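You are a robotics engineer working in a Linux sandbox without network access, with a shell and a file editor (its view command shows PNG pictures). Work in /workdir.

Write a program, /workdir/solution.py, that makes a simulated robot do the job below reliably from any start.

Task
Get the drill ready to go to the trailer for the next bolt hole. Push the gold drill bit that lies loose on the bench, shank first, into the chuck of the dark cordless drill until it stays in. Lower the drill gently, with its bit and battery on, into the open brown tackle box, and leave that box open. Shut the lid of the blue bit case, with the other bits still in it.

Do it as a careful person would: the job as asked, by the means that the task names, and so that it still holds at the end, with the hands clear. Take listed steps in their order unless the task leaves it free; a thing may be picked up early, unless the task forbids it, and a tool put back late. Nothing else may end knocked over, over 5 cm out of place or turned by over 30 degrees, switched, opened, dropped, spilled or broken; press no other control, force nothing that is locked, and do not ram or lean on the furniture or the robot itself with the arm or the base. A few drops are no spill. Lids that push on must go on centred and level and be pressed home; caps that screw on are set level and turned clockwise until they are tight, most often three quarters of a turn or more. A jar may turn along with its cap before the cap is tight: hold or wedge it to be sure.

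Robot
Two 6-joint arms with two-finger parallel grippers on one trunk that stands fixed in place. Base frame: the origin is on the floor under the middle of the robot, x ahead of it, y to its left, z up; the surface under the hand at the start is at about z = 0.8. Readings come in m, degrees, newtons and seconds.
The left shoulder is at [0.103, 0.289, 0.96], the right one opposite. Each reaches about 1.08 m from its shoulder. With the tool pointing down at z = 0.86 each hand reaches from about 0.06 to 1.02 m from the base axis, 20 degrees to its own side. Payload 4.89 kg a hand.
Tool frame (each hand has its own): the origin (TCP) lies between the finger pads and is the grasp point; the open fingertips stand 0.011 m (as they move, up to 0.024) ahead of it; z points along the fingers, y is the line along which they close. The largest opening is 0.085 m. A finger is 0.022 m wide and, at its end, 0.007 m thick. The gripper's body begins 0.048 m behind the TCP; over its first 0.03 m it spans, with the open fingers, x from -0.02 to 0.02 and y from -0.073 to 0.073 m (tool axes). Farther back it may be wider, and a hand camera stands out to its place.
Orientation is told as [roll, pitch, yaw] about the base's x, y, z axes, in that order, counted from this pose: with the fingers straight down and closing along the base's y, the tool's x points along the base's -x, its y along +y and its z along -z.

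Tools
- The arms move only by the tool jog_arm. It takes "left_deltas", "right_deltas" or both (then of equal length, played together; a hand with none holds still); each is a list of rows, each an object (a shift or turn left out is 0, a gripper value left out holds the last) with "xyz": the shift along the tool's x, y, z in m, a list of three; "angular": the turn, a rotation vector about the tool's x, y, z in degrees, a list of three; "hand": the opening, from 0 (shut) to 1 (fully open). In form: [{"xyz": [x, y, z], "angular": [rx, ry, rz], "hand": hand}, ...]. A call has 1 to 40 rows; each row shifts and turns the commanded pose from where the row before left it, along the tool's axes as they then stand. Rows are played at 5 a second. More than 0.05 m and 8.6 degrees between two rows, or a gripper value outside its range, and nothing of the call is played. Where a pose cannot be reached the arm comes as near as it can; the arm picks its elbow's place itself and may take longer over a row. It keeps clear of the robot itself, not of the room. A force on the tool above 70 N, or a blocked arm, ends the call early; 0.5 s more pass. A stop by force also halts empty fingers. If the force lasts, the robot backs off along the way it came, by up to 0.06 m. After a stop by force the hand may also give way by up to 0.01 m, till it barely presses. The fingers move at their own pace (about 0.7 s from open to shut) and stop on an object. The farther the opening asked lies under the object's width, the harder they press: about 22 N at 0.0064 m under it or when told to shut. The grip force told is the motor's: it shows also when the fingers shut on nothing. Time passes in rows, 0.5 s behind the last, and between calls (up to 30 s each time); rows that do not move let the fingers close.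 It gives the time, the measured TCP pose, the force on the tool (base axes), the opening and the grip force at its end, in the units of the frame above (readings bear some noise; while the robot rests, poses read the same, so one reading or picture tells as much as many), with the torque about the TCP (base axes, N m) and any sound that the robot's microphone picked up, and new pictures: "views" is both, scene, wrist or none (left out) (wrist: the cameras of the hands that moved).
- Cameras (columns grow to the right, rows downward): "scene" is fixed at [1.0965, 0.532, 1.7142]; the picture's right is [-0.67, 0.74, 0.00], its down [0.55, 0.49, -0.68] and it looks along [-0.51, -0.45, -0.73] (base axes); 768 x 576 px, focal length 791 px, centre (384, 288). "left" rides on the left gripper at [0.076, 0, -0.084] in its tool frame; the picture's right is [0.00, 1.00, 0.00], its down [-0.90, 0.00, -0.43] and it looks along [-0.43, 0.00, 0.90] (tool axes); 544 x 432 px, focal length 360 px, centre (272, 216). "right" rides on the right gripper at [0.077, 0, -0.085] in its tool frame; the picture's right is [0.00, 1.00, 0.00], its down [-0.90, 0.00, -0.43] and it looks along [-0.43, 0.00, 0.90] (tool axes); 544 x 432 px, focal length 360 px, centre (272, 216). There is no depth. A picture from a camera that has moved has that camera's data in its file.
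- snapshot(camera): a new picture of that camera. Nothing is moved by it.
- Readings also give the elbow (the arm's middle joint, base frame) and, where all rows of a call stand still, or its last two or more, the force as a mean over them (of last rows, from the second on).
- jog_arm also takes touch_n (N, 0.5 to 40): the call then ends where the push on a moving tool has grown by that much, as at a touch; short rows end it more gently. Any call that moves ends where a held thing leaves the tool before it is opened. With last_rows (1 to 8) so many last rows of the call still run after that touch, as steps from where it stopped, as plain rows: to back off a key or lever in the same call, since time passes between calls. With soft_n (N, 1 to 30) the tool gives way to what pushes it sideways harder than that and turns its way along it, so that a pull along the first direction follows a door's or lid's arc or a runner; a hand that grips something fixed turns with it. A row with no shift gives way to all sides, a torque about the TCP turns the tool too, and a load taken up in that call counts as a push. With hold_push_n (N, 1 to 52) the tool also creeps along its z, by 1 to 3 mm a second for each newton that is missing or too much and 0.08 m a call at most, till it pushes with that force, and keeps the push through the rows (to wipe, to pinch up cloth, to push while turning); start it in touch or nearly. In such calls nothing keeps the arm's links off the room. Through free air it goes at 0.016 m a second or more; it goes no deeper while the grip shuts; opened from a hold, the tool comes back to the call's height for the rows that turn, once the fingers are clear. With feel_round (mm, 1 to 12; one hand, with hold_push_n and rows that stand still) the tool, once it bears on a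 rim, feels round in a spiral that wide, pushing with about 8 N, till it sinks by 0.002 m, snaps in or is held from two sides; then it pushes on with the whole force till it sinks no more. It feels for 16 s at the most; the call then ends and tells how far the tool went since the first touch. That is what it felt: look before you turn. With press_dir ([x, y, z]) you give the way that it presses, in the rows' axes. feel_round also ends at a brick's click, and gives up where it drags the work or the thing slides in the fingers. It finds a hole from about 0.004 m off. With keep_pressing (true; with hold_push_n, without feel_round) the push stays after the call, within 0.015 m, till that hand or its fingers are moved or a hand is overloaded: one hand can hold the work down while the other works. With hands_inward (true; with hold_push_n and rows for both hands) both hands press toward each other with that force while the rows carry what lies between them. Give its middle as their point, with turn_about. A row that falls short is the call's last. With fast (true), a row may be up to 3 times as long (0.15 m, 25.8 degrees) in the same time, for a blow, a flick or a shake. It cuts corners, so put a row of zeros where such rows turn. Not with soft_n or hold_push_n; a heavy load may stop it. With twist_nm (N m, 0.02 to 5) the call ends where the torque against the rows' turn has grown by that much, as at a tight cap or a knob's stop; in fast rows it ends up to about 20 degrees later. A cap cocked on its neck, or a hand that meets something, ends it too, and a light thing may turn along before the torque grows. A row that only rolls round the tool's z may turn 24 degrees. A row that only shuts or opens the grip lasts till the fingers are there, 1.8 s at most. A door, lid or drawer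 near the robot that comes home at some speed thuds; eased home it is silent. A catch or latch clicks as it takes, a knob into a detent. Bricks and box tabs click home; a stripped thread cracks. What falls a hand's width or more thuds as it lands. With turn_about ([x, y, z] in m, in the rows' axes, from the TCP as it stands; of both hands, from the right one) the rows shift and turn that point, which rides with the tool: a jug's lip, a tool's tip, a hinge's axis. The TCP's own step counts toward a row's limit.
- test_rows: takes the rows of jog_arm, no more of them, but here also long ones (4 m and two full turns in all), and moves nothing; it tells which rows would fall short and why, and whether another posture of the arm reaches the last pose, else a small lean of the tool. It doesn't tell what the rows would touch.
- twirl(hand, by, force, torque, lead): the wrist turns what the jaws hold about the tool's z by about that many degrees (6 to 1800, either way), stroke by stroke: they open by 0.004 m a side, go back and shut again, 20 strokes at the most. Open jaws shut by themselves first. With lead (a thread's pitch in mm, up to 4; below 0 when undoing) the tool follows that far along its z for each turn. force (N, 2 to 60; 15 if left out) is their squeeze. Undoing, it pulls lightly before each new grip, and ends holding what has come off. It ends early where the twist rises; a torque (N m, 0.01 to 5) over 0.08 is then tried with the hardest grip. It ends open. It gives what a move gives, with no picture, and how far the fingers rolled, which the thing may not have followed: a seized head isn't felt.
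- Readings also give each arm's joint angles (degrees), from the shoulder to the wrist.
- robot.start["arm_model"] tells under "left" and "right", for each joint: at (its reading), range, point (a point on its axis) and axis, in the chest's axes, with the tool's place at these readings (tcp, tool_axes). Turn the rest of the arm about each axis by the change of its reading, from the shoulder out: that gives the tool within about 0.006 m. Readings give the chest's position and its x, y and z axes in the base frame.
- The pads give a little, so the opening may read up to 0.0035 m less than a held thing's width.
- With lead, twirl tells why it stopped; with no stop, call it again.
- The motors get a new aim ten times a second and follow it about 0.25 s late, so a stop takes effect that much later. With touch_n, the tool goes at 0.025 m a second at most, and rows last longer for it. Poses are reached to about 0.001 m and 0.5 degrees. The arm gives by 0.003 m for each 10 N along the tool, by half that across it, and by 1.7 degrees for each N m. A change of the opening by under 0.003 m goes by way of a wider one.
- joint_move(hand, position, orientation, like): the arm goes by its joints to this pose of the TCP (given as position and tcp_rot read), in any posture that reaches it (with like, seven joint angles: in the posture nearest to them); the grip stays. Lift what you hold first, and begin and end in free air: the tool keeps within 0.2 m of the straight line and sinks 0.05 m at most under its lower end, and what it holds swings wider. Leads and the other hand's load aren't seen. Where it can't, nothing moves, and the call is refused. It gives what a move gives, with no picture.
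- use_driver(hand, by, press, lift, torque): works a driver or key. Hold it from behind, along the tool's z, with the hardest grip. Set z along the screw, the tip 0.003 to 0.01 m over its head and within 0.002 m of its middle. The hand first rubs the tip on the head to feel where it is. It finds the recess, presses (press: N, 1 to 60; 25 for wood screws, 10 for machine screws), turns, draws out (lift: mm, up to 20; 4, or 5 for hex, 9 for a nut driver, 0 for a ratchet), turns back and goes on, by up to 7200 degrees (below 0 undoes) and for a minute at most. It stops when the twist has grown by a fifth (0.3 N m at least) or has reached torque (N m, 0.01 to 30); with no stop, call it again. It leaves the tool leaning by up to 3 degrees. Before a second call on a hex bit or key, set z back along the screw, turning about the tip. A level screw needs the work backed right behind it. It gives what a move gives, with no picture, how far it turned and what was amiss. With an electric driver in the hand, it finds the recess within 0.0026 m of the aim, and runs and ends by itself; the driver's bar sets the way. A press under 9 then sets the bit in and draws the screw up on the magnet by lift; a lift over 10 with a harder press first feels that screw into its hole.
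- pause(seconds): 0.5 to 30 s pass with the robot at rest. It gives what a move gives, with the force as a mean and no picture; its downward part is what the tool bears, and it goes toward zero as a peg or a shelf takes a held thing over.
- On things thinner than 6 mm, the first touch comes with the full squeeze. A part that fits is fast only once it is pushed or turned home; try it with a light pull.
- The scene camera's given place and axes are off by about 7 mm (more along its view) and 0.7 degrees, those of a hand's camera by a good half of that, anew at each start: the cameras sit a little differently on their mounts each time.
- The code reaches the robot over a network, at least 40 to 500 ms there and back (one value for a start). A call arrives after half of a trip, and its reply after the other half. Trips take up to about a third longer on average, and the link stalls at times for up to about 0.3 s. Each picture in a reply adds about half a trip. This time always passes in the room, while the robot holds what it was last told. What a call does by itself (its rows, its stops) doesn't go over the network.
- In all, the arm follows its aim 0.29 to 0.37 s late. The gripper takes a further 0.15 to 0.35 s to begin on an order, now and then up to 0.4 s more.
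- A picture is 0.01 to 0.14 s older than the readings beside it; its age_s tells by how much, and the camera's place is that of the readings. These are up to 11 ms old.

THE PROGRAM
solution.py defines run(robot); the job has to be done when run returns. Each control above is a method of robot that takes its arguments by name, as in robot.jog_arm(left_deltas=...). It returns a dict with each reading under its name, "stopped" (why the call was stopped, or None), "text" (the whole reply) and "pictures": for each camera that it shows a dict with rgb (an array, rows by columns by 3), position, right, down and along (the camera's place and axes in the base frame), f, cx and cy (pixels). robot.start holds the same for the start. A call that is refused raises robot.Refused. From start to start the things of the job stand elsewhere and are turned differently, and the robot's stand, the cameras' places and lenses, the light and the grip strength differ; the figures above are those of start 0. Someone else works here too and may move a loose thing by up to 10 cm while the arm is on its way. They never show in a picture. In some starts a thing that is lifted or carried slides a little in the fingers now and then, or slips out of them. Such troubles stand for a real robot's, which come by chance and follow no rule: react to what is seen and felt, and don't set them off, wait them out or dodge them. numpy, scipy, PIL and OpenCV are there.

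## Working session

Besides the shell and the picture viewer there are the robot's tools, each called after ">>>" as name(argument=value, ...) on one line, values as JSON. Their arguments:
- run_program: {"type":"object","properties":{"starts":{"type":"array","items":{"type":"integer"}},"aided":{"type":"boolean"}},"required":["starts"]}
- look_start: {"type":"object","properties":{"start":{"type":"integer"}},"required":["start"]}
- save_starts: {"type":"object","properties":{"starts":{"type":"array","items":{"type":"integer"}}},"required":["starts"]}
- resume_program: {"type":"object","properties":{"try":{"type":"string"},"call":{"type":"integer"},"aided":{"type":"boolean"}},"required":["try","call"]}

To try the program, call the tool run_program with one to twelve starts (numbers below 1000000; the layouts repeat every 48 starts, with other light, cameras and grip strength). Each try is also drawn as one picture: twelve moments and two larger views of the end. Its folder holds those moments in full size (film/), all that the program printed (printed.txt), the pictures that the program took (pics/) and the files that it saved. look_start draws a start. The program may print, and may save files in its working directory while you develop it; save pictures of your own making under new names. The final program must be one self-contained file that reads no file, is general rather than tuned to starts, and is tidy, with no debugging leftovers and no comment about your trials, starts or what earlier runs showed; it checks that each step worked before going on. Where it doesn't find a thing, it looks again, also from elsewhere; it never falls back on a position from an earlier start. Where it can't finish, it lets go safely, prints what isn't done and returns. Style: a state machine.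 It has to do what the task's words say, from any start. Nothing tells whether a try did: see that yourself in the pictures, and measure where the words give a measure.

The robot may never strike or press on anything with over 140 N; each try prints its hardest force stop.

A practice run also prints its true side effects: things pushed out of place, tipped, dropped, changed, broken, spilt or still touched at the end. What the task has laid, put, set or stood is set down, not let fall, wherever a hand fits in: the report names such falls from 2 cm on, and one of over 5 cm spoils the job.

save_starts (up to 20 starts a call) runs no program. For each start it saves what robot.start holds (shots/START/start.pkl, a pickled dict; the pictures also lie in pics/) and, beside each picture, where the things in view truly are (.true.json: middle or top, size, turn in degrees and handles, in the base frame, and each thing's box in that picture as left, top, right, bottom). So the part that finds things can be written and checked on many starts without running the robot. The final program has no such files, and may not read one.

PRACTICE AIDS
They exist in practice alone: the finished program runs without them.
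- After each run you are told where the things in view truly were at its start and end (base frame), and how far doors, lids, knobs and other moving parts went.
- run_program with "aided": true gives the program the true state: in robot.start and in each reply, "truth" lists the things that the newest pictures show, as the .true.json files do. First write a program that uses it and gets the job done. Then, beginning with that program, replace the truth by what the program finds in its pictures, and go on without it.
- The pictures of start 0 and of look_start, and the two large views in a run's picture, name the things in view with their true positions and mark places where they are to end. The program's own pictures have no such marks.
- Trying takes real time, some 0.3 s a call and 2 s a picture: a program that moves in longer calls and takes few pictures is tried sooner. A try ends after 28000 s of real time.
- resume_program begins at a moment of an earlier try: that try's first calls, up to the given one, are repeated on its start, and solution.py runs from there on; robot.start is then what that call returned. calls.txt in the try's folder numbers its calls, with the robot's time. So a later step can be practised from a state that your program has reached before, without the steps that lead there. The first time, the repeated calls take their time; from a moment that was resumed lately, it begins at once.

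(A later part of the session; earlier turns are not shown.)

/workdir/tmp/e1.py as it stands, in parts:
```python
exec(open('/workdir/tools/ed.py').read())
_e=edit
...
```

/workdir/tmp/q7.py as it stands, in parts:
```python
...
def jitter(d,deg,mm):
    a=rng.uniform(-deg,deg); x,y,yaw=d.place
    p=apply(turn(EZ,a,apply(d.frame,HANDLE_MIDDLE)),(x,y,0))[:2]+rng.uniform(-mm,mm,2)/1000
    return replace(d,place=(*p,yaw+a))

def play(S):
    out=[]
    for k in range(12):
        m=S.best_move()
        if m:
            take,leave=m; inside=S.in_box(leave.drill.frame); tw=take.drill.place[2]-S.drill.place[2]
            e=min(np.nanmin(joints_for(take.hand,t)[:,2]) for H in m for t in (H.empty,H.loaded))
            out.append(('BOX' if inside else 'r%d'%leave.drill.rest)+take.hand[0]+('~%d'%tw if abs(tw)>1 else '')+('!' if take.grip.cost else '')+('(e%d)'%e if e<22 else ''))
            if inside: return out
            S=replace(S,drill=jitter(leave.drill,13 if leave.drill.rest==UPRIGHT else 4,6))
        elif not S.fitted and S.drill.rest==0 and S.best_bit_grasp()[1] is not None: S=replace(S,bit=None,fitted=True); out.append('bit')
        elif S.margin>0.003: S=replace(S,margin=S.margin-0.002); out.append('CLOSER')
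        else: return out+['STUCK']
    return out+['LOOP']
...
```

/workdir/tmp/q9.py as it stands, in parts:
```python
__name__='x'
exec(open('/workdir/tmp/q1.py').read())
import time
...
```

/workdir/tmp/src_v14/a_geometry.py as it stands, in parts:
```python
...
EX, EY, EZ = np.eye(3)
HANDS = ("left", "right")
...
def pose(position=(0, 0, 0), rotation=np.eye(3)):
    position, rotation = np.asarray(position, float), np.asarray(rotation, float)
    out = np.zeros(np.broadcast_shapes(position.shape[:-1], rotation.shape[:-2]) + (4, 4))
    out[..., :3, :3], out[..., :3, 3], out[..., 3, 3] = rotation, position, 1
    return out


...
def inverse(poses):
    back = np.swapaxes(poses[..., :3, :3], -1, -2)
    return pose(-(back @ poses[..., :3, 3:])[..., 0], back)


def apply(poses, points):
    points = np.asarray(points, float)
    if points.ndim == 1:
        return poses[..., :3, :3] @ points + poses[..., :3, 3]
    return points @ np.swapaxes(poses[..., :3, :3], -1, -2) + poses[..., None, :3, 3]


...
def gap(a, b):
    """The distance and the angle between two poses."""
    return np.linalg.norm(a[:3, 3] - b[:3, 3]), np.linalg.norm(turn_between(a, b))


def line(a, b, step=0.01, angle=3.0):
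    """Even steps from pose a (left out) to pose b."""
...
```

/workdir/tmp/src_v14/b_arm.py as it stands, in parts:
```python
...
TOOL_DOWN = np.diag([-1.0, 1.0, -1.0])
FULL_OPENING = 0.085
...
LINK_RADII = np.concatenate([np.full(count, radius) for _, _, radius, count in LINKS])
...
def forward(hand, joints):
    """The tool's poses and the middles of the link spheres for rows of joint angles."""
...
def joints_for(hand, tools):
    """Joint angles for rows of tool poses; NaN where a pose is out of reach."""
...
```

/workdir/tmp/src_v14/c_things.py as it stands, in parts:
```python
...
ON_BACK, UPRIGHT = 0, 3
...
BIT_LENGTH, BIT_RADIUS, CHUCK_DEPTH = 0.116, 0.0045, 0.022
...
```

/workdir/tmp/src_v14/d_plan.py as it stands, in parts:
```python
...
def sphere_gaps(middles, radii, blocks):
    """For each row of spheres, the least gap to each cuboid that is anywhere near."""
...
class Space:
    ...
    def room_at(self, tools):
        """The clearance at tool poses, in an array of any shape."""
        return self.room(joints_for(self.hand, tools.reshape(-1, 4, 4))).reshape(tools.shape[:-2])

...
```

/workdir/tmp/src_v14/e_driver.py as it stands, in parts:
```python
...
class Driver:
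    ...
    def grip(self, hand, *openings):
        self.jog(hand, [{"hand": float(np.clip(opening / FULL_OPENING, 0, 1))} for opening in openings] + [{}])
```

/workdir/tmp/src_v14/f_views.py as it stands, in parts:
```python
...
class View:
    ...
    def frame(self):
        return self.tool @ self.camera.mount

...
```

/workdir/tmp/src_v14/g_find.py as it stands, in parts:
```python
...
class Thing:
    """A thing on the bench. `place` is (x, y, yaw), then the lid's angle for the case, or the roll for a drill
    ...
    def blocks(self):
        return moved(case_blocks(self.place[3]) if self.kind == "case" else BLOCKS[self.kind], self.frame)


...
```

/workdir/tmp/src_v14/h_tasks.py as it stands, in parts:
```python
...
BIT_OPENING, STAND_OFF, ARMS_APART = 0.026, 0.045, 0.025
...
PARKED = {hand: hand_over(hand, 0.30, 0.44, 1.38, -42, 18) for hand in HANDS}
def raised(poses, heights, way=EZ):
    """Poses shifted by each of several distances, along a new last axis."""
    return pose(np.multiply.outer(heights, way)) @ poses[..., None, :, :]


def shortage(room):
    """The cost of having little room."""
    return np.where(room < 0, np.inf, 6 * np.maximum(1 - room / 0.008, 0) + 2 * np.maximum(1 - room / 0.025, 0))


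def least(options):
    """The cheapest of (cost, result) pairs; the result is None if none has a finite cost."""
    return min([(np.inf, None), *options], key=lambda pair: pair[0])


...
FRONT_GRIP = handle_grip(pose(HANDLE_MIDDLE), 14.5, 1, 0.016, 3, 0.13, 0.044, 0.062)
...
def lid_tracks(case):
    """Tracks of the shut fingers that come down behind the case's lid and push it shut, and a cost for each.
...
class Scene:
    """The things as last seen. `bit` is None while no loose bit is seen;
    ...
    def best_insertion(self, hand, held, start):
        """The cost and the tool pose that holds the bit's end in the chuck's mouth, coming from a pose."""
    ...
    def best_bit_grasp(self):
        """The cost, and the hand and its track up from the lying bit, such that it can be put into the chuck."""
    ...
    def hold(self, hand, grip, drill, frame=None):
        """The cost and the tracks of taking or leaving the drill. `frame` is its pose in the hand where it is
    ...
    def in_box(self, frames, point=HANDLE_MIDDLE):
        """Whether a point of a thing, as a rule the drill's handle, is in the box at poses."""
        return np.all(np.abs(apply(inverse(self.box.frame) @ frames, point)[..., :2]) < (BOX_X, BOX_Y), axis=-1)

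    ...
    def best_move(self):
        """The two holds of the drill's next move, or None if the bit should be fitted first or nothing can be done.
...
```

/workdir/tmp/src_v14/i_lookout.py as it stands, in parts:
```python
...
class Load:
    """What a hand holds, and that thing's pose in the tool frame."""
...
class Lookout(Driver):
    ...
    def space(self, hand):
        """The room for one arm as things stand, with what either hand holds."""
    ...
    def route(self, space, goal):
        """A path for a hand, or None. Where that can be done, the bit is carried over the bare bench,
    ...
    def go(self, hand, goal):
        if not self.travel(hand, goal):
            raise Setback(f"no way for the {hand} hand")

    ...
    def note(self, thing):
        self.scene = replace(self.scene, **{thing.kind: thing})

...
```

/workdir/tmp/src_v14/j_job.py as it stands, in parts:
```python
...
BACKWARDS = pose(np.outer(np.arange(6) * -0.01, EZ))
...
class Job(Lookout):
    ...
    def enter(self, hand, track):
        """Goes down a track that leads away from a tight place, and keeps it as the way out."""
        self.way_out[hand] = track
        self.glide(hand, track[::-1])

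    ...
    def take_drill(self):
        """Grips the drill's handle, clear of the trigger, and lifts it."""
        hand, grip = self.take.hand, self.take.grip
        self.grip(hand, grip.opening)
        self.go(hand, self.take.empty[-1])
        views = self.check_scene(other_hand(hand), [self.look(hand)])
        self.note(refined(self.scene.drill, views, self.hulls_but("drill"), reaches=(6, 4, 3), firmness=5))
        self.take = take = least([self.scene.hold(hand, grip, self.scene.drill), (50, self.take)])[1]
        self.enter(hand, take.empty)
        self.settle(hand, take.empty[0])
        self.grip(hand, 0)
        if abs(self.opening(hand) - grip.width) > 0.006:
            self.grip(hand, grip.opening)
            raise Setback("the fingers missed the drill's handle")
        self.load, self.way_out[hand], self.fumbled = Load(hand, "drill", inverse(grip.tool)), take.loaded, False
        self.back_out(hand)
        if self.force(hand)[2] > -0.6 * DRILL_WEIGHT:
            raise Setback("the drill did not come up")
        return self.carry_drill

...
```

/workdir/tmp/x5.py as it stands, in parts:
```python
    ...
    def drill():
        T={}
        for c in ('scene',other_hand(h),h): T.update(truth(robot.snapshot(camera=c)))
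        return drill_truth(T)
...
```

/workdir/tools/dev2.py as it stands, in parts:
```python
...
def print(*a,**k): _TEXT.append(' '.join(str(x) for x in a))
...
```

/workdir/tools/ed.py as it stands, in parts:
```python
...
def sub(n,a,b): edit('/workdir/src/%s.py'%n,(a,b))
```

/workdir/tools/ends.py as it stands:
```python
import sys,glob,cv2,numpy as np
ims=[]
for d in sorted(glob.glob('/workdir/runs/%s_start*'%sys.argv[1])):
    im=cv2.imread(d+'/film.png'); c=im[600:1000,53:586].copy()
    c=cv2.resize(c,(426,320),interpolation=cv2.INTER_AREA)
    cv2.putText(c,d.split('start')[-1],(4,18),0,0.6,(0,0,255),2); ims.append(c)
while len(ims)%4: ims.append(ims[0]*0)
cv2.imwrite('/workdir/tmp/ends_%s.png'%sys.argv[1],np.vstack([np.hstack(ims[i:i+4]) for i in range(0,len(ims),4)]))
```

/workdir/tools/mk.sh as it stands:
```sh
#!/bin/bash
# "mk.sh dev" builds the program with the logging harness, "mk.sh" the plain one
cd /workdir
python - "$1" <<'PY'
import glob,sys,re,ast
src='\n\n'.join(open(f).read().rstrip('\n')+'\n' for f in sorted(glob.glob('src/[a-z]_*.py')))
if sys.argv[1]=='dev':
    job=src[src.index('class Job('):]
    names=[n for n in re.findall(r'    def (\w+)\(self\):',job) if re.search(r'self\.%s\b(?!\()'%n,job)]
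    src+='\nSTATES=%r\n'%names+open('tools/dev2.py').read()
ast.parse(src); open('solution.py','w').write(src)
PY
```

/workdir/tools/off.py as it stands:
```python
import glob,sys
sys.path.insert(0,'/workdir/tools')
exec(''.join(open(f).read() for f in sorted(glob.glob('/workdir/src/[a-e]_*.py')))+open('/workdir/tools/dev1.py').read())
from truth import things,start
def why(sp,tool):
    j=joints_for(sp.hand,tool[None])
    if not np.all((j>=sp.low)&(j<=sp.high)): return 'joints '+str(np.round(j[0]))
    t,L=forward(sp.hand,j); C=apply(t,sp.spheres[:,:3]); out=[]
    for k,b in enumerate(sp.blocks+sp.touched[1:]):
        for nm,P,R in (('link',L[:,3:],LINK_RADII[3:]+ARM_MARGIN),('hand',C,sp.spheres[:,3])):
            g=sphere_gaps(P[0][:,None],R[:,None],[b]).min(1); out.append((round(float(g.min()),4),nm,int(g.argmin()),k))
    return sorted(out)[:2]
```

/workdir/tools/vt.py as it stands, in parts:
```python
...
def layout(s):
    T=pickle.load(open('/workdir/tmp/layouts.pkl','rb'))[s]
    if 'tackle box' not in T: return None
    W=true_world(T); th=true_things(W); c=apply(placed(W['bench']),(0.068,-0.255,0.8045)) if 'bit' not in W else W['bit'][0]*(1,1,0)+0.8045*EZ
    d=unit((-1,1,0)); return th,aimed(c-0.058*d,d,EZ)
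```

```bash
cd /workdir; python tools/last.py 073; python tools/ends.py 073; cat tools/last.py; head -3 runs/073_start733897/calls.txt; grep -n -i -E "stop|heard" runs/073_start733897/calls.txt | cut -c1-200 | head -20; ls runs/073_start733897/pics | grep png | tr '\n' ' '; ls runs/073_start733897/film; grep snapshot runs/073_start733897/calls.txt | awk '{printf "%s@%s ", $1, $2}'
```

```text
import sys,glob,cv2,json,numpy as np
ims=[]
for d in sorted(glob.glob('/workdir/runs/%s_start*'%sys.argv[1])):
    P=sorted(glob.glob(d+'/pics/*.png'),key=lambda p:int(p.split('/')[-1].split('_')[0]))[-2:]
    p=max(P,key=lambda p:cv2.imread(p)[60:300,150:400].mean()*0+int(p.endswith('right.png')))
    c=np.clip(cv2.imread(p)[0:330,62:482]*1.5,0,255).astype(np.uint8)
    cv2.putText(c,d.split('start')[-1],(4,18),0,0.6,(0,0,255),2); ims.append(c)
while len(ims)%4: ims.append(ims[0]*0)
cv2.imwrite('/workdir/tmp/last_%s.png'%sys.argv[1],np.vstack([np.hstack(ims[i:i+4]) for i in range(0,len(ims),4)]))
1 2.1 s jog_arm
2 3.3 s jog_arm
3 5.6 s jog_arm
000_left.png 000_right.png 000_scene.png 013_left.png 018_left.png 023_left.png 028_right.png 033_right.png 038_right.png 051_left.png 053_right.png 075_right.png 095_left.png 100_left.png 104_left.png 109_right.png 114_right.png 118_right.png 131_right.png 133_left.png 153_left.png 155_left.png 160_left.png 164_left.png 171_left.png 175_left.png 179_left.png 188_left.png 211_left.png 215_left.png 220_left.png 224_right.png 228_right.png 232_right.png 243_right.png 245_left.png 250_right.png 262_right.png 264_left.png 269_left.png 273_left.png 319_left.png 323_left.png 328_left.png 332_right.png 336_right.png 340_right.png 352_right.png 354_left.png 368_left.png 392_left.png 396_left.png 400_left.png 404_right.png 408_right.png 412_right.png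 421_left.png 430_right.png 441_left.png 443_right.png 461_left.png 465_left.png 469_left.png 473_right.png 478_right.png 482_right.png 490_left.png 500_right.png 00_0s.png
01_35s.png
02_77s.png
03_116s.png
04_167s.png
05_235s.png
06_293s.png
07_411s.png
08_566s.png
09_699s.png
10_821s.png
11_924s.png
10@17.2 14@23.1 18@29.7 22@36.4 26@42.2 30@48.8 39@77.9 41@79.1 57@119.0 72@162.3 76@168.1 80@174.7 84@181.3 88@187.2 92@193.8 102@223.1 104@224.3 121@271.6 123@272.8 127@278.7 131@285.3 137@295.4 141@301.2 145@307.8 152@330.3 173@377.0 177@382.8 181@389.4 185@396.1 189@401.9 193@408.5 203@430.2 205@431.3 209@438.1 220@459.9 222@461.0 227@470.3 231@476.9 274@557.8 278@563.6 282@570.2 286@576.9 290@582.7 294@589.3 305@613.4 307@614.5 320@645.8 342@702.6 346@708.4 350@715.1 354@721.7 358@727.5 362@734.2 370@751.8 379@772.4 389@795.6 391@796.7 408@843.9 412@849.8 416@856.4 420@863.0 424@868.8 428@875.5 436@893.1 445@913.8 
```

View /workdir/runs/073_start733897/film.png

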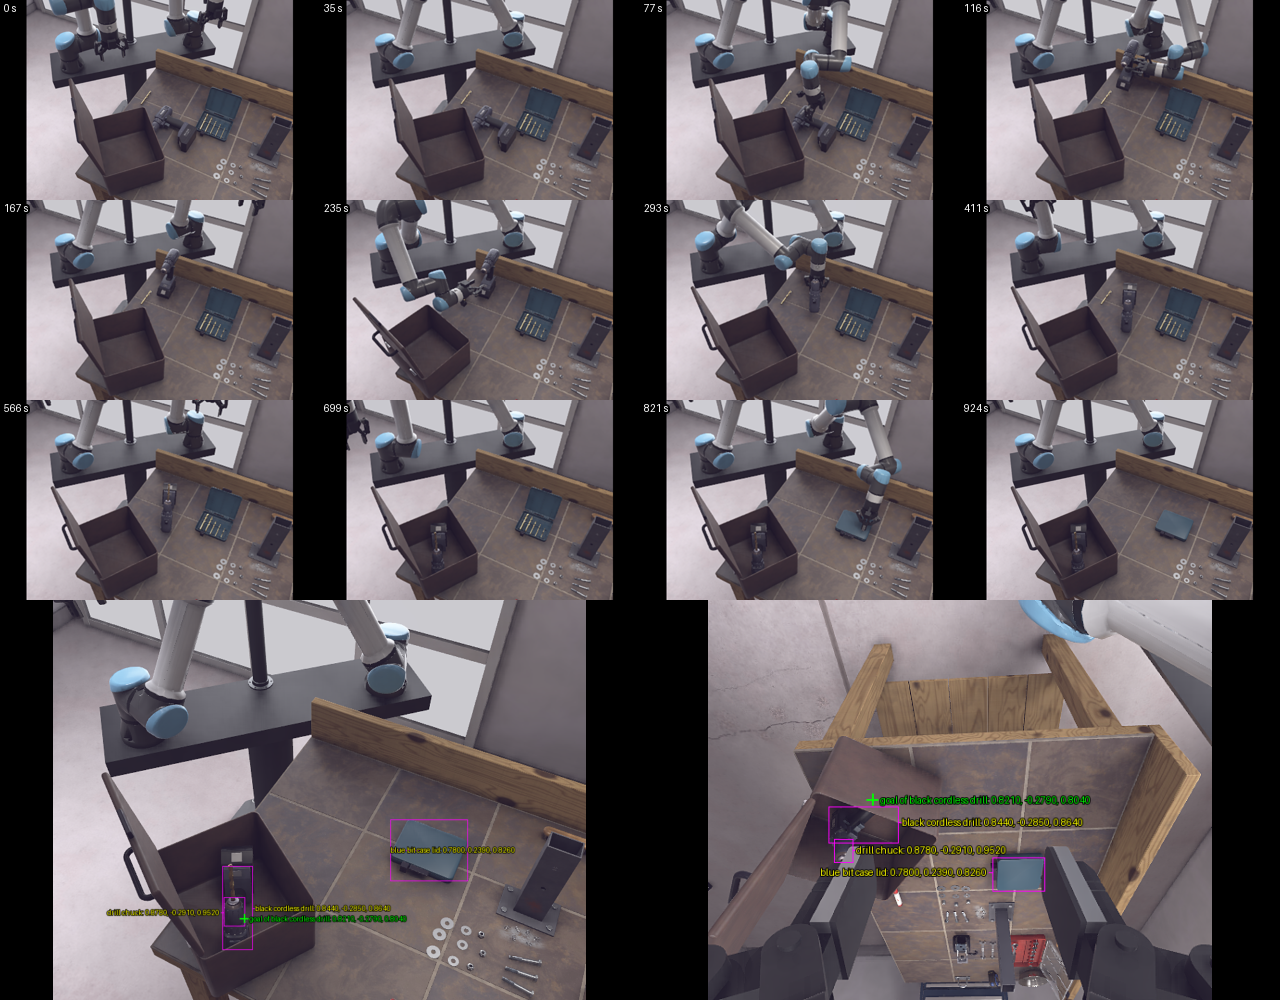

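View /workdir/tmp/last_073.png

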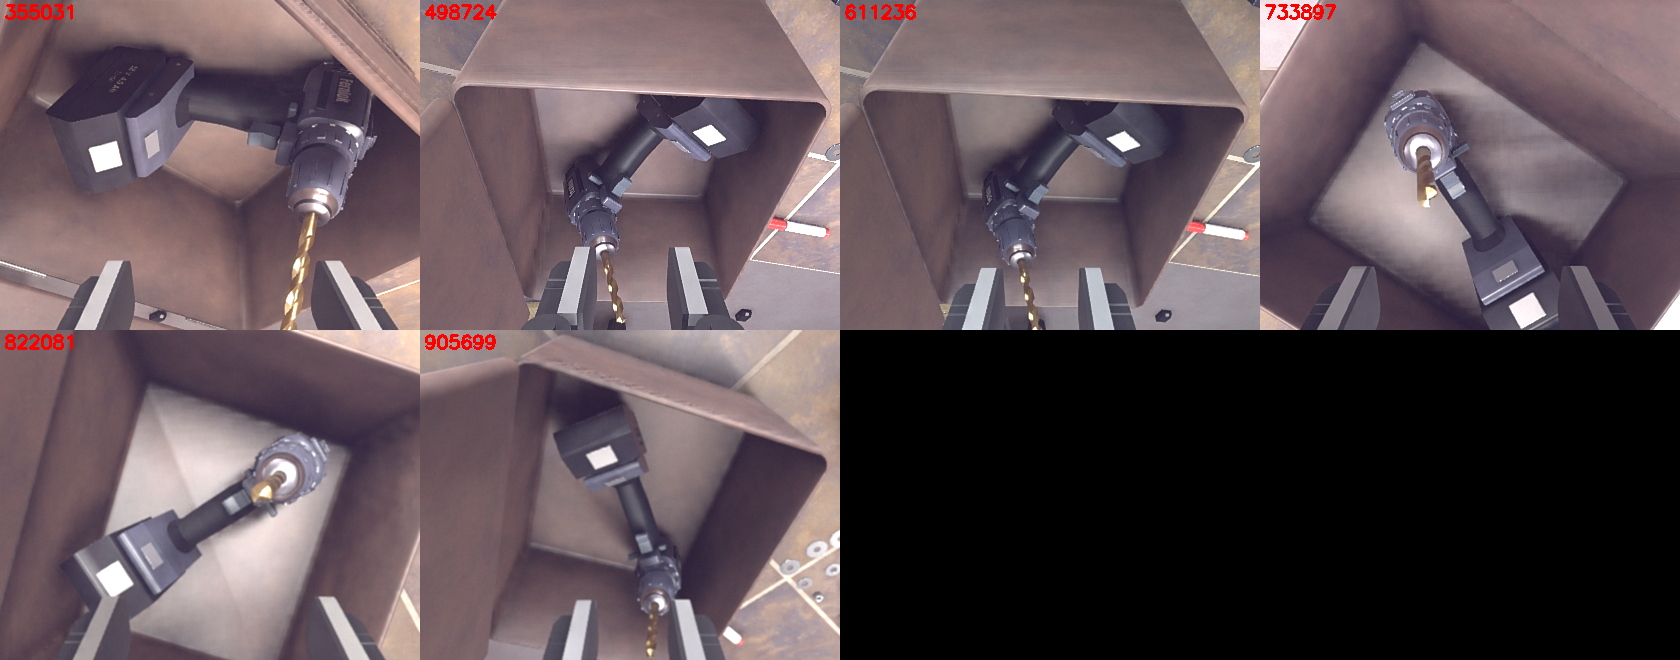

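View /workdir/runs/073_start733897/film/05_235s.png

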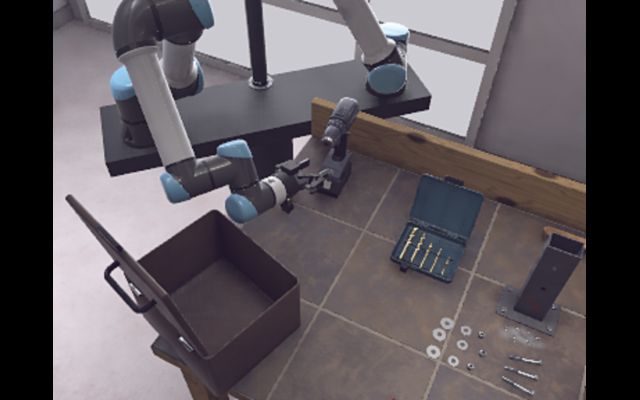

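```bash
cd /workdir && sed -n 92,122p runs/073_start733897/calls.txt | tr '\n' ';'; echo; cat runs/073_start733897/pics/131_right.json; echo; cat runs/073_start733897/pics/000_scene.json; python - <<'E'
import cv2,numpy as np
d='/workdir/runs/073_start733897/pics/'
cv2.imwrite('/workdir/tmp/v1.png',np.vstack([np.hstack([cv2.imread(d+n+'.png') for n in r]) for r in (('118_right','131_right'),('133_left','153_left'))]))
E
```

```text
92 193.8 s snapshot;93 196.6 s jog_arm;94 199.3 s jog_arm;95 207.3 s jog_arm;96 210.3 s jog_arm;97 212.8 s jog_arm;98 215.4 s jog_arm;99 217.9 s jog_arm;100 222.0 s jog_arm;101 223.1 s pause;102 223.1 s snapshot;103 224.2 s pause;104 224.3 s snapshot;105 227.9 s jog_arm;106 231.2 s jog_arm;107 234.8 s jog_arm;108 238.5 s jog_arm;109 242.2 s jog_arm;110 243.4 s jog_arm;111 245.8 s jog_arm;112 248.1 s jog_arm;113 251.2 s jog_arm;114 252.6 s pause;115 253.7 s jog_arm;116 257.9 s jog_arm;117 262.1 s jog_arm;118 266.4 s jog_arm;119 270.5 s jog_arm;120 271.6 s pause;121 271.6 s snapshot;122 272.8 s pause;
{"position": [0.636, 0.012, 0.8586], "right": [-0.4086, -0.9112, 0.0527], "down": [0.1414, -0.0061, 0.9899], "along": [-0.9017, 0.412, 0.1314], "f": 359.6, "cx": 272.0, "cy": 216.0, "age_s": 0.093}
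{"position": [1.5058, -0.3129, 2.0053], "right": [0.3155, 0.9489, 0.0], "down": [0.716, -0.238, -0.6563], "along": [-0.6228, 0.207, -0.7545], "f": 791.3, "cx": 384.0, "cy": 288.0, "age_s": 0.098}
```

View /workdir/tmp/v1.png

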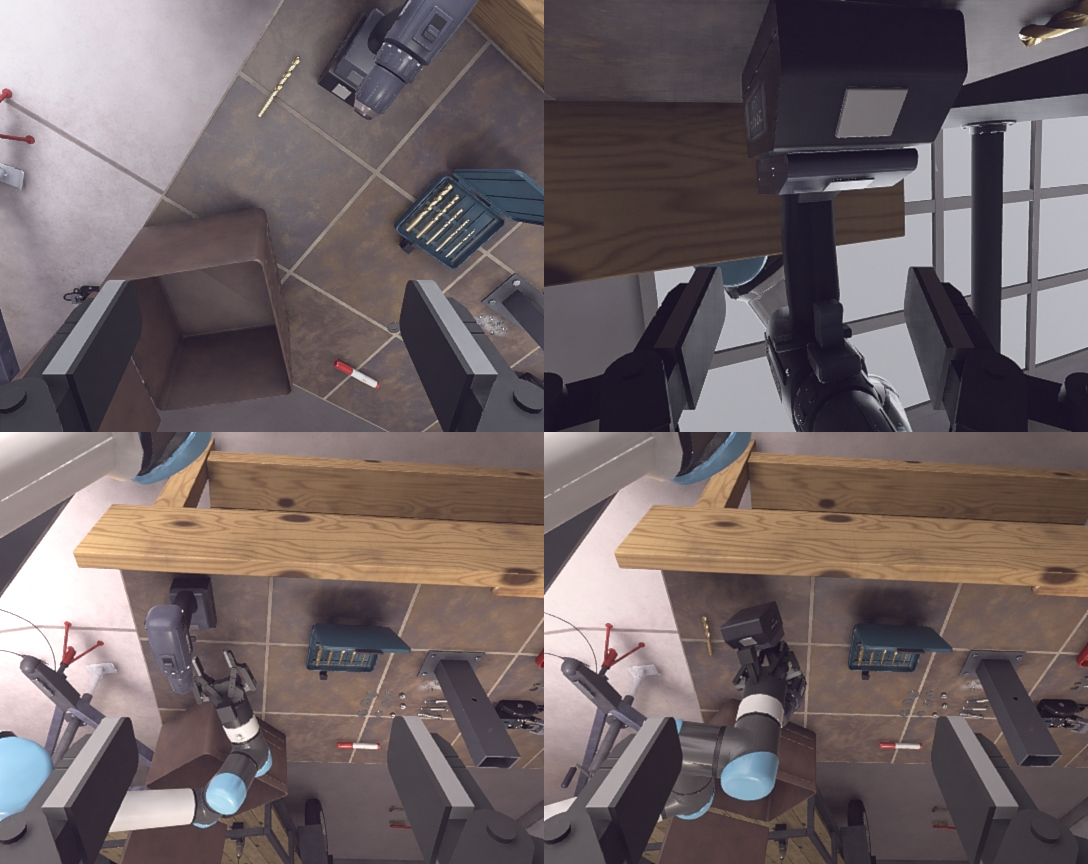

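```bash
cd /workdir && cat > solution.py <<'E'
def run(robot):
    for k in range(3):
        r = robot.start if k == 0 else robot.pause(seconds=0.5) if k == 1 else robot.snapshot(camera='scene')
        print(k, r.get('time_s'), r.get('right_position'), r.get('right_tcp_rot'), r.get('right_joint angles'), r.get('right_ft_force'), r.get('stopped'), [l for l in r['text'].split('\n') if 'heard' in l])
        print('  ', [(t['name'], t.get('top') or t.get('centre'), t.get('yaw')) for t in r.get('truth') or [] if 'box' in t['name']])
    robot.snapshot(camera='left')
E
```

```text
(no output)
```

>>> resume_program(try="073_start733897", call=104, aided=true)

```text
start 733897: the program ran to its end; ended at 226 s after 3 calls; force stops 0; side effects: none; picture: runs/074_start733897/film.png
truly, at the start (base frame, m): drill chuck middle [0.704, -0.072, 0.828], turned to -6.3 degrees (shut 0.0, open 360.0); black cordless drill middle [0.704, 0.024, 0.832], turned -140.0 degrees; tackle box top [0.832, -0.237, 0.804], turned -89.0 degrees; blue bit case lid middle [0.702, 0.317, 0.888], turned to 111.9 degrees (shut 0.0, open 112.0); tackle box lid middle [0.833, -0.379, 1.136], turned to 98.0 degrees (shut 0.0, open 98.0); drill speed switch middle [0.63, -0.039, 0.826], slid to 0.0 (shut 0.0, open 0.01); large drill bit middle [0.47, -0.045, 0.805], turned -135.0 degrees; drill clutch ring middle [0.68, -0.043, 0.828], turned to 0.0 degrees (shut 0.0, open 120.0); drill direction switch middle [0.686, 0.002, 0.835], slid to 0.005 (shut -0.005, open 0.005); brown tackle box middle [0.832, -0.241, 0.895], turned -89.0 degrees
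truly, at the end (base frame, m): drill chuck middle [0.476, 0.065, 1.005], turned to -6.3 degrees (shut 0.0, open 360.0); black cordless drill middle [0.421, 0.113, 0.944], turned 49.0 degrees; tackle box top [0.832, -0.237, 0.804], turned -89.0 degrees; blue bit case lid middle [0.702, 0.317, 0.888], turned to 111.9 degrees (shut 0.0, open 112.0); drill trigger middle [0.44, 0.097, 0.953], slid to -0.0 (shut 0.0, open 0.008); drill battery middle [0.454, 0.084, 0.825], turned 49.0 degrees; drill clutch ring middle [0.448, 0.089, 1.005], turned to 0.0 degrees (shut 0.0, open 120.0); drill direction switch middle [0.428, 0.114, 0.971], slid to 0.005 (shut -0.005, open 0.005); large drill bit middle [0.47, -0.045, 0.805], turned -135.0 degrees; drill speed switch middle [0.421, 0.113, 1.041], slid to 0.0 (shut 0.0, open 0.01); thickest drill bit middle [0.736, 0.204, 0.809], turned -135.0 degrees; thick drill bit middle [0.759, 0.22, 0.808], turned -135.0 degrees; blue bit case latch middle [0.81, 0.156, 0.818], slid to 0.0 (shut 0.0, open 0.022); blue bit case middle [0.776, 0.244, 0.811], turned -135.0 degrees; medium drill bit middle [0.785, 0.234, 0.807], turned -135.0 degrees; thin drill bit middle [0.807, 0.251, 0.806], turned -135.0 degrees
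truly, parts that move: drill chuck turns from 0 (shut) to 360 (open) degrees: -6.3 at the start, -6.3 to -6.3 on the way, -6.3 at the end; blue bit case lid turns from 0 (shut) to 112 (open) degrees: 111.9 at the start, 111.9 to 111.9 on the way, 111.9 at the end; tackle box lid turns from 0 (shut) to 98 (open) degrees: 98 at the start, 98 to 98 on the way, 98 at the end; drill speed switch slides from 0 (shut) to 10 (open) mm: 0 at the start, 0 to 0 on the way, 0 at the end; drill clutch ring turns from 0 (shut) to 120 (open) degrees: 0 at the start, 0 to 0 on the way, 0 at the end; drill direction switch slides from -5 (shut) to 5 (open) mm: 5 at the start, 5 to 5 on the way, 5 at the end; blue bit case latch slides from 0 (shut) to 22 (open) mm: 0 at the start, 0 to 0 on the way, 0 at the end; drill trigger slides from 0 (shut) to 8 (open) mm: -0 at the start, -0 to -0 on the way, -0 at the end
0 224.3 [0.5415, 0.0575, 0.9051] [9.9, -71.8, 146.6] [19.5, 59.3, 0.0, 46.4, 39.3, 50.0, -161.1] [-0.4, -0.1, 0.2] None []
   [('tackle box', [0.832, -0.237, 0.804], -89.0)]
1 225.4 [0.5415, 0.0575, 0.9051] [9.9, -71.8, 146.6] [19.5, 59.3, 0.0, 46.4, 39.3, 50.0, -161.1] [0.2, 0.1, -0.2] None []
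   [('tackle box', [0.832, -0.237, 0.804], -89.0)]
2 None None None None None None []
   [('tackle box', [0.832, -0.237, 0.804], -89.0)]
```

>>> resume_program(try="073_start733897", call=107, aided=true)

```text
start 733897: the program ran to its end; ended at 236 s after 3 calls; force stops 0; side effects: tackle box was pushed out of place; picture: runs/075_start733897/film.png
truly, at the start (base frame, m): drill chuck middle [0.704, -0.072, 0.828], turned to -6.3 degrees (shut 0.0, open 360.0); black cordless drill middle [0.704, 0.024, 0.832], turned -140.0 degrees; tackle box top [0.832, -0.237, 0.804], turned -89.0 degrees; blue bit case lid middle [0.702, 0.317, 0.888], turned to 111.9 degrees (shut 0.0, open 112.0); tackle box lid middle [0.833, -0.379, 1.136], turned to 98.0 degrees (shut 0.0, open 98.0); drill speed switch middle [0.63, -0.039, 0.826], slid to 0.0 (shut 0.0, open 0.01); large drill bit middle [0.47, -0.045, 0.805], turned -135.0 degrees; drill clutch ring middle [0.68, -0.043, 0.828], turned to 0.0 degrees (shut 0.0, open 120.0); drill direction switch middle [0.686, 0.002, 0.835], slid to 0.005 (shut -0.005, open 0.005); brown tackle box middle [0.832, -0.241, 0.895], turned -89.0 degrees
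truly, at the end (base frame, m): drill chuck middle [0.476, 0.065, 1.005], turned to -6.3 degrees (shut 0.0, open 360.0); black cordless drill middle [0.421, 0.113, 0.944], turned 49.0 degrees; tackle box top [0.804, -0.321, 0.804], turned -63.0 degrees; blue bit case lid middle [0.702, 0.317, 0.888], turned to 111.9 degrees (shut 0.0, open 112.0); drill trigger middle [0.44, 0.097, 0.953], slid to -0.0 (shut 0.0, open 0.008); drill battery middle [0.454, 0.084, 0.825], turned 49.0 degrees; drill clutch ring middle [0.448, 0.089, 1.005], turned to 0.0 degrees (shut 0.0, open 120.0); drill direction switch middle [0.428, 0.114, 0.971], slid to 0.005 (shut -0.005, open 0.005); drill speed switch middle [0.421, 0.113, 1.041], slid to 0.0 (shut 0.0, open 0.01); thickest drill bit middle [0.736, 0.204, 0.809], turned -135.0 degrees; thick drill bit middle [0.759, 0.22, 0.808], turned -135.0 degrees; blue bit case latch middle [0.81, 0.156, 0.818], slid to 0.0 (shut 0.0, open 0.022); blue bit case middle [0.776, 0.244, 0.811], turned -135.0 degrees; medium drill bit middle [0.785, 0.234, 0.807], turned -135.0 degrees; thin drill bit middle [0.807, 0.251, 0.806], turned -135.0 degrees; thinnest drill bit middle [0.831, 0.268, 0.806], turned -135.0 degrees
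truly, parts that move: drill chuck turns from 0 (shut) to 360 (open) degrees: -6.3 at the start, -6.3 to -6.3 on the way, -6.3 at the end; blue bit case lid turns from 0 (shut) to 112 (open) degrees: 111.9 at the start, 111.9 to 111.9 on the way, 111.9 at the end; tackle box lid turns from 0 (shut) to 98 (open) degrees: 98 at the start, 98 to 98 on the way, 98 at the end; drill speed switch slides from 0 (shut) to 10 (open) mm: 0 at the start, 0 to 0 on the way, 0 at the end; drill clutch ring turns from 0 (shut) to 120 (open) degrees: 0 at the start, 0 to 0 on the way, 0 at the end; drill direction switch slides from -5 (shut) to 5 (open) mm: 5 at the start, 5 to 5 on the way, 5 at the end; drill trigger slides from 0 (shut) to 8 (open) mm: -0 at the start, -0 to -0 on the way, -0 at the end; blue bit case latch slides from 0 (shut) to 22 (open) mm: 0 at the start, 0 to 0 on the way, 0 at the end
0 234.8 [0.4845, 0.015, 0.9082] [-17.1, -75.2, 138.3] [10.1, 33.1, 0.0, 100.0, 78.7, 24.7, -151.4] [0.2, 0.0, 0.0] None []
   [('tackle box', [0.804, -0.321, 0.804], -63.0)]
1 235.8 [0.4845, 0.015, 0.9082] [-17.1, -75.2, 138.3] [10.1, 33.1, 0.0, 100.0, 78.7, 24.7, -151.4] [0.2, 0.1, -0.2] None []
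   [('tackle box', [0.804, -0.321, 0.804], -63.0)]
2 None None None None None None []
   [('tackle box', [0.804, -0.321, 0.804], -63.0)]
```

```bash
cd /workdir && tools/mk.sh && cat > tmp/q10.py <<'E'
__name__='x'
exec(open('/workdir/tmp/q1.py').read())
th,bit=layout(25); c=apply(bit,0.058*EZ); S=Scene(bit=Thing('bit',(c[0],c[1],135.)),**th)
print(S.box.place)
def T(p,r): return pose(p,Rotation.from_euler('xyz',r,degrees=True).as_matrix()@TOOL_DOWN)
a=T([0.5415, 0.0575, 0.9051],[9.9, -71.8, 146.6]); b=T([0.4845, 0.015, 0.9082],[-17.1, -75.2, 138.3])
tr=np.vstack([a[None],line(a,b)]); q=joints_for('right',tr); L=forward('right',q)[1]
for k in range(len(q)):
    g=np.array([sphere_gaps(L[k:k+1,i:i+1],LINK_RADII[i:i+1],S.box.blocks).min() for i in range(L.shape[1])])
    print(q[k],'bare gap %.3f link %d'%(g.min(),g.argmin()),L[k,g.argmin()])
B=Thing('box',(0.804,-0.321,-63))
g=np.array([sphere_gaps(L[-1:,i:i+1],LINK_RADII[i:i+1],B.blocks).min() for i in range(L.shape[1])]); print('to pushed box',g.min(),g.argmin())
yaw=49; d=Thing('drill',(0,0,yaw),UPRIGHT); print(d.frame[:3,2]); d=Thing('drill',(*(np.array([0.476,0.065])-apply(d.frame,(0,0,-0.025))[:2]),yaw),UPRIGHT)
S=replace(S,drill=d)
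for h in HANDS:
    c,H=S.hold(h,FRONT_GRIP,d); print(h,c,len(H.empty)); print(np.column_stack([H.empty[:,:3,3],joints_for(h,H.empty)]))
m=S.best_move(); print(m[0].hand,m[0].drill.place,d.place,m[0].empty[-1,:3,3])
E
python tmp/q10.py
```

```text
(np.float64(0.832), np.float64(-0.237), np.float64(-89.00000000000001))
[ 19.484  59.311  46.337  39.322  50.021 161.033] bare gap 0.026 link 36 [ 0.771 -0.04   0.986]
[ 18.683  56.463  52.03   42.807  47.913 160.641] bare gap 0.011 link 36 [ 0.761 -0.056  0.985]
[ 17.881  53.828  57.295  46.107  45.806 160.21 ] bare gap -0.005 link 36 [ 0.75  -0.071  0.985]
[ 17.081  51.353  62.245  49.288  43.699 159.732] bare gap -0.020 link 36 [ 0.739 -0.086  0.984]
[ 16.284  49.006  66.949  52.393  41.592 159.202] bare gap -0.034 link 36 [ 0.727 -0.101  0.984]
[ 15.489  46.762  71.46   55.46   39.485 158.611] bare gap -0.039 link 36 [ 0.715 -0.116  0.983]
[ 14.698  44.607  75.813  58.52   37.379 157.947] bare gap -0.043 link 37 [ 0.683 -0.113  0.974]
[ 13.912  42.528  80.039  61.604  35.272 157.197] bare gap -0.038 link 36 [ 0.688 -0.143  0.98 ]
[ 13.132  40.516  84.16   64.743  33.166 156.345] bare gap -0.036 link 36 [ 0.674 -0.156  0.979]
[ 12.359  38.566  88.198  67.973  31.062 155.369] bare gap -0.021 link 36 [ 0.66  -0.169  0.977]
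[ 11.595  36.675  92.17   71.338  28.959 154.241] bare gap -0.006 link 36 [ 0.645 -0.181  0.976]
[ 10.841  34.84   96.093  74.89   26.86  152.924] bare gap 0.009 link 36 [ 0.63  -0.193  0.974]
[ 10.098  33.065  99.986  78.7    24.766 151.368] bare gap 0.025 link 36 [ 0.614 -0.204  0.972]
to pushed box 0.018775492340326307 36
[ 0.755 -0.656  0.   ]
left inf 1
[[  0.421   0.113   0.9   -29.682  49.161  68.272  42.209  79.047 177.131]]
right inf 6
[[  0.421   0.113   0.9    23.472  40.956  85.804  67.728  29.116 152.333]
 [  0.428   0.107   0.901  22.675  41.252  85.035  66.536  29.803 153.159]
 [  0.436   0.1     0.901  21.886  41.565  84.243  65.38   30.486 153.942]
 [  0.443   0.094   0.902  21.263  40.946  84.406  67.494  31.841 151.909]
 [  0.448   0.084   0.902  20.497  39.941  85.236  69.585  33.352 150.225]
 [  0.453   0.074   0.903  19.747  38.98   85.978  71.488  34.878 148.712]]
right (np.float64(0.503341130631448), np.float64(0.05964126258449001), 56) (np.float64(0.4948677395055693), np.float64(0.04859852427523732), 49) [0.538 0.056 0.91 ]
```

```bash
cd /workdir && python - <<'E'
exec(open('/workdir/tools/ed.py').read())
sub('j_job','''(50, self.take)])[1]
        self.enter(hand, take.empty)
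''','''(50, self.take)])[1]
        self.go(hand, take.empty[-1])
        self.enter(hand, take.empty)
''')
E
grep -n -E "self\.(enter|glide|follow|lead|settle|back_out)\(" src/j_job.py src/i_lookout.py
cat > tmp/q11.py <<'E'
src=open('/workdir/tmp/q7.py').read().split('def play')[0]; exec(src)
class G(Lookout):
    def __init__(s,S): s.scene=S; s.load=None; s.T=dict(PARKED); s.O={h:FULL_OPENING for h in HANDS}; s.notes=[]
    def tool(s,h): return s.T[h]
    def opening(s,h): return s.O[h]
    def to(s,h,goal,tag):
        sp=s.space(h); p=s.route(sp,goal)
        if p is None: s.notes.append('NOWAY:%s(%.0f,%.0f)'%(tag,*(1000*sp.room_at(np.array([s.T[h],goal])))))
        s.T[h]=goal
    def bare(s,h,track,tag,drill=True):
        tr=np.vstack([line(a,b,0.004,1) for a,b in zip(track,track[1:])]); q=joints_for(h,tr)
        if np.isnan(q).any(): s.notes.append('NAN:'+tag); return
        S=s.scene; g=sphere_gaps(forward(h,q)[1][:,3:],LINK_RADII[3:],S.wood.blocks+S.box.blocks+S.case.blocks*(tag!='lid')).min()
        if g<0.006: s.notes.append('TIGHT:%s %.0f'%(tag,1000*g))
def play(S):
    j=G(S)
    for k in range(12):
        S=j.scene; m=S.best_move()
        if m:
            take,leave=m; h=take.hand; inside=S.in_box(leave.drill.frame); j.O[h]=take.grip.opening
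            j.to(h,take.empty[-1],'take')
            j.note(jitter(S.drill,1,2)); take=least([j.scene.hold(h,take.grip,j.scene.drill),(50,take)])[1]
            d=gap(j.T[h],take.empty[-1])
            if d[0]>0.03 or d[1]>12: j.notes.append('far%.0f/%.0f'%(1000*d[0],d[1]))
            j.to(h,take.empty[-1],'retake'); j.bare(h,take.empty,'e'); j.bare(h,take.loaded,'l')
            j.load=Load(h,'drill',inverse(take.grip.tool)); j.O[h]=take.grip.width; j.T[h]=take.loaded[-1]
            j.to(h,leave.loaded[-1],'carry'); j.bare(h,[*leave.loaded[::-1],pose(-0.005*EZ)@leave.loaded[0],*leave.empty],'leave')
            j.load=None; j.O[h]=take.grip.opening; j.T[h]=leave.empty[-1]; j.note(leave.drill); j.to(h,PARKED[h],'park')
            if inside:
                case=j.scene.case; tracks,own=lid_tracks(case)
                costs=np.array([own+shortage(j.scene.space(x,0,skip=['case'],touched=case.blocks[:1]).room_at(tracks).min(axis=1)) for x in HANDS])
                if not np.isfinite(costs.min()): return j.notes+['NOLID']
                a,b=np.unravel_index(costs.argmin(),costs.shape); h=HANDS[a]; j.O[h]=0; j.to(h,tracks[b][0],'lid'); j.bare(h,[*tracks[b],*raised(tracks[b][-1],[0.08])],'lid')
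                return j.notes
            j.note(jitter(leave.drill,13 if leave.drill.rest==UPRIGHT else 4,6))
        elif not S.fitted and S.drill.rest==0 and S.best_bit_grasp()[1] is not None:
            h,tr=S.best_bit_grasp()[1]; held=inverse(tr[0])@S.bit.frame; j.O[h]=BIT_OPENING; j.to(h,tr[-1],'bit'); j.bare(h,tr,'bit')
            j.load=Load(h,'bit',held); j.O[h]=0.009; ax=S.drill.frame[:3,2]; t=S.best_insertion(h,held,tr[-1])[1]; j.to(h,pose(STAND_OFF*ax)@t,'present')
            seat=pose(-CHUCK_DEPTH*ax)@t; j.bare(h,[pose(0.07*ax)@t,seat,seat@BACKWARDS[-1]],'insert')
            j.load=None; j.O[h]=BIT_OPENING; j.T[h]=seat@BACKWARDS[-1]; j.scene=replace(S,bit=None,fitted=True); j.to(h,PARKED[h],'parkbit')
        elif S.margin>0.003: j.scene=replace(S,margin=S.margin-0.002); j.notes.append('CLOSER')
        else: return j.notes+['STUCK']
    return j.notes+['LOOP']
def noisy(t): return replace(t,place=(*(np.array(t.place[:3])+rng.normal(0,1,3)*(0.002,0.002,0.5)),*t.place[3:]))
for s in range(part,48,2):
    L=layout(s)
    if L is None: continue
    th,bit=L; c=apply(bit,0.058*EZ); res={}
    for _ in range(4 if th['drill'].rest else 2):
        r=' '.join(play(Scene(bit=Thing('bit',(c[0],c[1],135.)),**{k:noisy(t) for k,t in th.items()}))); res[r]=res.get(r,0)+1
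    print(s,res,flush=True)
E
(timeout 560 python tmp/q11.py 0 21 > tmp/q7a.txt 2>&1 & timeout 560 python tmp/q11.py 1 21 > tmp/q7b.txt 2>&1; wait); cat tmp/q7a.txt tmp/q7b.txt | grep -v -E "^[0-9]+ \{'': [0-9]+\}" | cut -c1-260; wc -l tmp/q7a.txt tmp/q7b.txt
```

```text
src/j_job.py:43:            self.lead(hand, [pose((SAFE_HEIGHT - self.tool(hand)[2, 3]) * EZ) @ self.tool(hand)], 1.0)
src/j_job.py:106:                self.back_out(hand, touch_n=14)
src/j_job.py:114:        self.glide(hand, track[::-1])
src/j_job.py:119:            self.glide(hand, self.rest_of(hand, self.way_out[hand]), touch_n + DRILL_WEIGHT * self.holds("drill"))
src/j_job.py:139:            self.glide(hand, way[:0:-1] if lowest else way[1::-1])
src/j_job.py:140:            self.settle(hand, way[lowest])
src/j_job.py:143:        self.back_out(hand)
src/j_job.py:162:        self.enter(hand, track[1:])
src/j_job.py:163:        self.follow(hand, [pose(-0.002 * EZ) @ track[0]], step=0.002, touch_n=3)
src/j_job.py:166:        self.back_out(hand)
src/j_job.py:203:        self.enter(hand, raised(mouth, [clear, STAND_OFF], axis))
src/j_job.py:206:            self.settle(hand, pose(clear * axis) @ aim)
src/j_job.py:208:            if not self.follow(hand, [pose(-(CHUCK_DEPTH + 0.008) * axis) @ aim], step=0.002, touch_n=3):
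src/j_job.py:216:            self.follow(hand, [pose((clear - height) * axis) @ self.tool(hand)], step=0.003)
src/j_job.py:238:        self.enter(hand, track)
src/j_job.py:258:        self.glide(hand, track)
src/j_job.py:260:        if not self.follow(hand, [pose(-0.006 * axis) @ on_tip], step=0.002, touch_n=3):
src/j_job.py:263:        self.follow(hand, track[-1:], step=0.003)
src/j_job.py:265:        self.enter(hand, [holding @ DEEPER, *track])
src/j_job.py:281:        self.back_out(hand)
src/j_job.py:295:        self.enter(hand, take.empty)
src/j_job.py:296:        self.settle(hand, take.empty[0])
src/j_job.py:302:        self.back_out(hand)
src/j_job.py:337:        self.enter(hand, leave.loaded[5:])
src/j_job.py:339:        self.follow(hand, [*leave.loaded[4::-1], pose(-0.012 * EZ) @ leave.loaded[0]], step=0.002, touch_n=5)
src/j_job.py:346:        self.follow(hand, [pose(0.001 * EZ) @ self.tool(hand) @ swing], step=0.003, touch_n=12)
src/j_job.py:347:        self.back_out(hand)
src/j_job.py:365:        self.enter(hand, track[2::-1])
src/j_job.py:367:        self.glide(hand, track[3:-1], touch_n=8)
src/j_job.py:368:        self.follow(hand, [pose(-0.006 * EZ) @ track[-1]], step=0.002, touch_n=5)
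src/j_job.py:372:        self.back_out(hand)
src/j_job.py:386:            if self.follow(hand, [pose((BENCH_Z - start[2, 3]) * EZ) @ start], step=0.005, touch_n=8):
src/j_job.py:388:                self.follow(hand, [self.tool(hand) @ pose(-0.08 * EZ)], step=0.005, touch_n=8)
src/i_lookout.py:95:                self.lead(hand, path[stretch], 0.12, step=0.01, angle=3, touch_n=6)
src/i_lookout.py:97:                self.lead(hand, path[stretch], step=0.04 * pace, angle=7.5 * pace)
Traceback (most recent call last):
  File "/workdir/tmp/q11.py", line 50, in <module>
    r=' '.join(play(Scene(bit=Thing('bit',(c[0],c[1],135.)),**{k:noisy(t) for k,t in th.items()}))); res[r]=res.get(r,0)+1
               ~~~~^^^^^^^^^^^^^^^^^^^^^^^^^^^^^^^^^^^^^^^^^^^^^^^^^^^^^^^^^^^^^^^^^^^^^^^^^^^^^^^
  File "/workdir/tmp/q11.py", line 39, in play
    seat=pose(-CHUCK_DEPTH*ax)@t; j.bare(h,[pose(0.07*ax)@t,seat,seat@BACKWARDS[-1]],'insert')
                                                                      ^^^^^^^^^
NameError: name 'BACKWARDS' is not defined
Traceback (most recent call last):
  File "/workdir/tmp/q11.py", line 50, in <module>
    r=' '.join(play(Scene(bit=Thing('bit',(c[0],c[1],135.)),**{k:noisy(t) for k,t in th.items()}))); res[r]=res.get(r,0)+1
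               ~~~~^^^^^^^^^^^^^^^^^^^^^^^^^^^^^^^^^^^^^^^^^^^^^^^^^^^^^^^^^^^^^^^^^^^^^^^^^^^^^^^
  File "/workdir/tmp/q11.py", line 39, in play
    seat=pose(-CHUCK_DEPTH*ax)@t; j.bare(h,[pose(0.07*ax)@t,seat,seat@BACKWARDS[-1]],'insert')
                                                                      ^^^^^^^^^
NameError: name 'BACKWARDS' is not defined
   8 tmp/q7a.txt
   8 tmp/q7b.txt
  16 total
```

```bash
cd /workdir && sed -i "s|^class G(Lookout):|exec(open('/workdir/src/j_job.py').read())\nclass G(Lookout):|" tmp/q11.py
(timeout 570 python tmp/q11.py 0 21 > tmp/q7a.txt 2>&1 & timeout 570 python tmp/q11.py 1 21 > tmp/q7b.txt 2>&1; wait); cat tmp/q7a.txt tmp/q7b.txt | grep -v -E "^[0-9]+ \{'': [0-9]+\}" | cut -c1-260; wc -l tmp/q7a.txt tmp/q7b.txt
```

```text
 22 tmp/q7a.txt
 22 tmp/q7b.txt
 44 total
```

```bash
cd /workdir && cat > tmp/q12.py <<'E'
import sys; sys.argv=['x','0','5']
exec(open('/workdir/tmp/q11.py').read().split('def play(S):\n    j=G')[0])
np.set_printoptions(precision=3,suppress=True,linewidth=200)
th,bit=layout(25); c=apply(bit,0.058*EZ); S=Scene(bit=Thing('bit',(c[0],c[1],135.)),**th)
a=pose([0.5415, 0.0575, 0.9051],Rotation.from_euler('xyz',[9.9, -71.8, 146.6],degrees=True).as_matrix()@TOOL_DOWN)
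d=Thing('drill',(0.4949,0.0486,49),UPRIGHT)
for k in range(24):
    j=G(replace(S,drill=jitter(d,4,5))); j.T['right']=a; j.O['right']=FRONT_GRIP.opening
    c,H=j.scene.hold('right',FRONT_GRIP,j.scene.drill)
    if np.isfinite(c):
        sp=j.space('right'); p=j.route(sp,H.empty[-1])
        print('%.1f'%c,np.array(gap(a,H.empty[-1])),'straight room %.3f'%sp.room_at(line(a,H.empty[-1])).min(),'route',None if p is None else (len(p),round(float(sp.room_at(p).min()),3)))
E
python tmp/q12.py; tools/mk.sh; awk 'length>120' solution.py; md5sum solution.py; cp solution.py tmp/final_v7.py; rm -rf tmp/src_v15; cp -r src tmp/src_v15
```

```text
1.3 [0.007 1.606] straight room 0.017 route (1, 0.017)
1.3 [ 0.073 36.975] straight room -0.053 route (103, 0.017)
1.3 [ 0.078 36.022] straight room -0.052 route (97, 0.016)
1.3 [0.007 1.177] straight room 0.016 route (1, 0.016)
1.3 [0.012 1.826] straight room 0.016 route (1, 0.016)
1.3 [ 0.071 38.874] straight room -0.052 route (86, 0.015)
1.3 [0.012 2.442] straight room 0.016 route (2, 0.016)
1.3 [0.016 3.909] straight room 0.015 route (2, 0.015)
7.9 [0.005 1.965] straight room 0.018 route (1, 0.018)
1.3 [ 0.074 37.725] straight room -0.053 route (86, 0.015)
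1.3 [0.008 1.612] straight room 0.017 route (1, 0.017)
1.3 [0.009 1.135] straight room 0.016 route (1, 0.016)
1.3 [ 0.07  37.364] straight room -0.053 route (87, 0.016)
1.3 [ 0.068 39.091] straight room -0.051 route (89, 0.015)
1.3 [0.013 1.855] straight room 0.017 route (2, 0.017)
1.3 [ 0.068 37.337] straight room -0.051 route (90, 0.014)
6.7 [0.003 1.537] straight room 0.018 route (2, 0.017)
7.9 [0.002 2.034] straight room 0.018 route (1, 0.018)
1.3 [ 0.066 37.688] straight room -0.052 route (74, 0.015)
a9de4a534075657efacd15b12eaa91f1  solution.py
```

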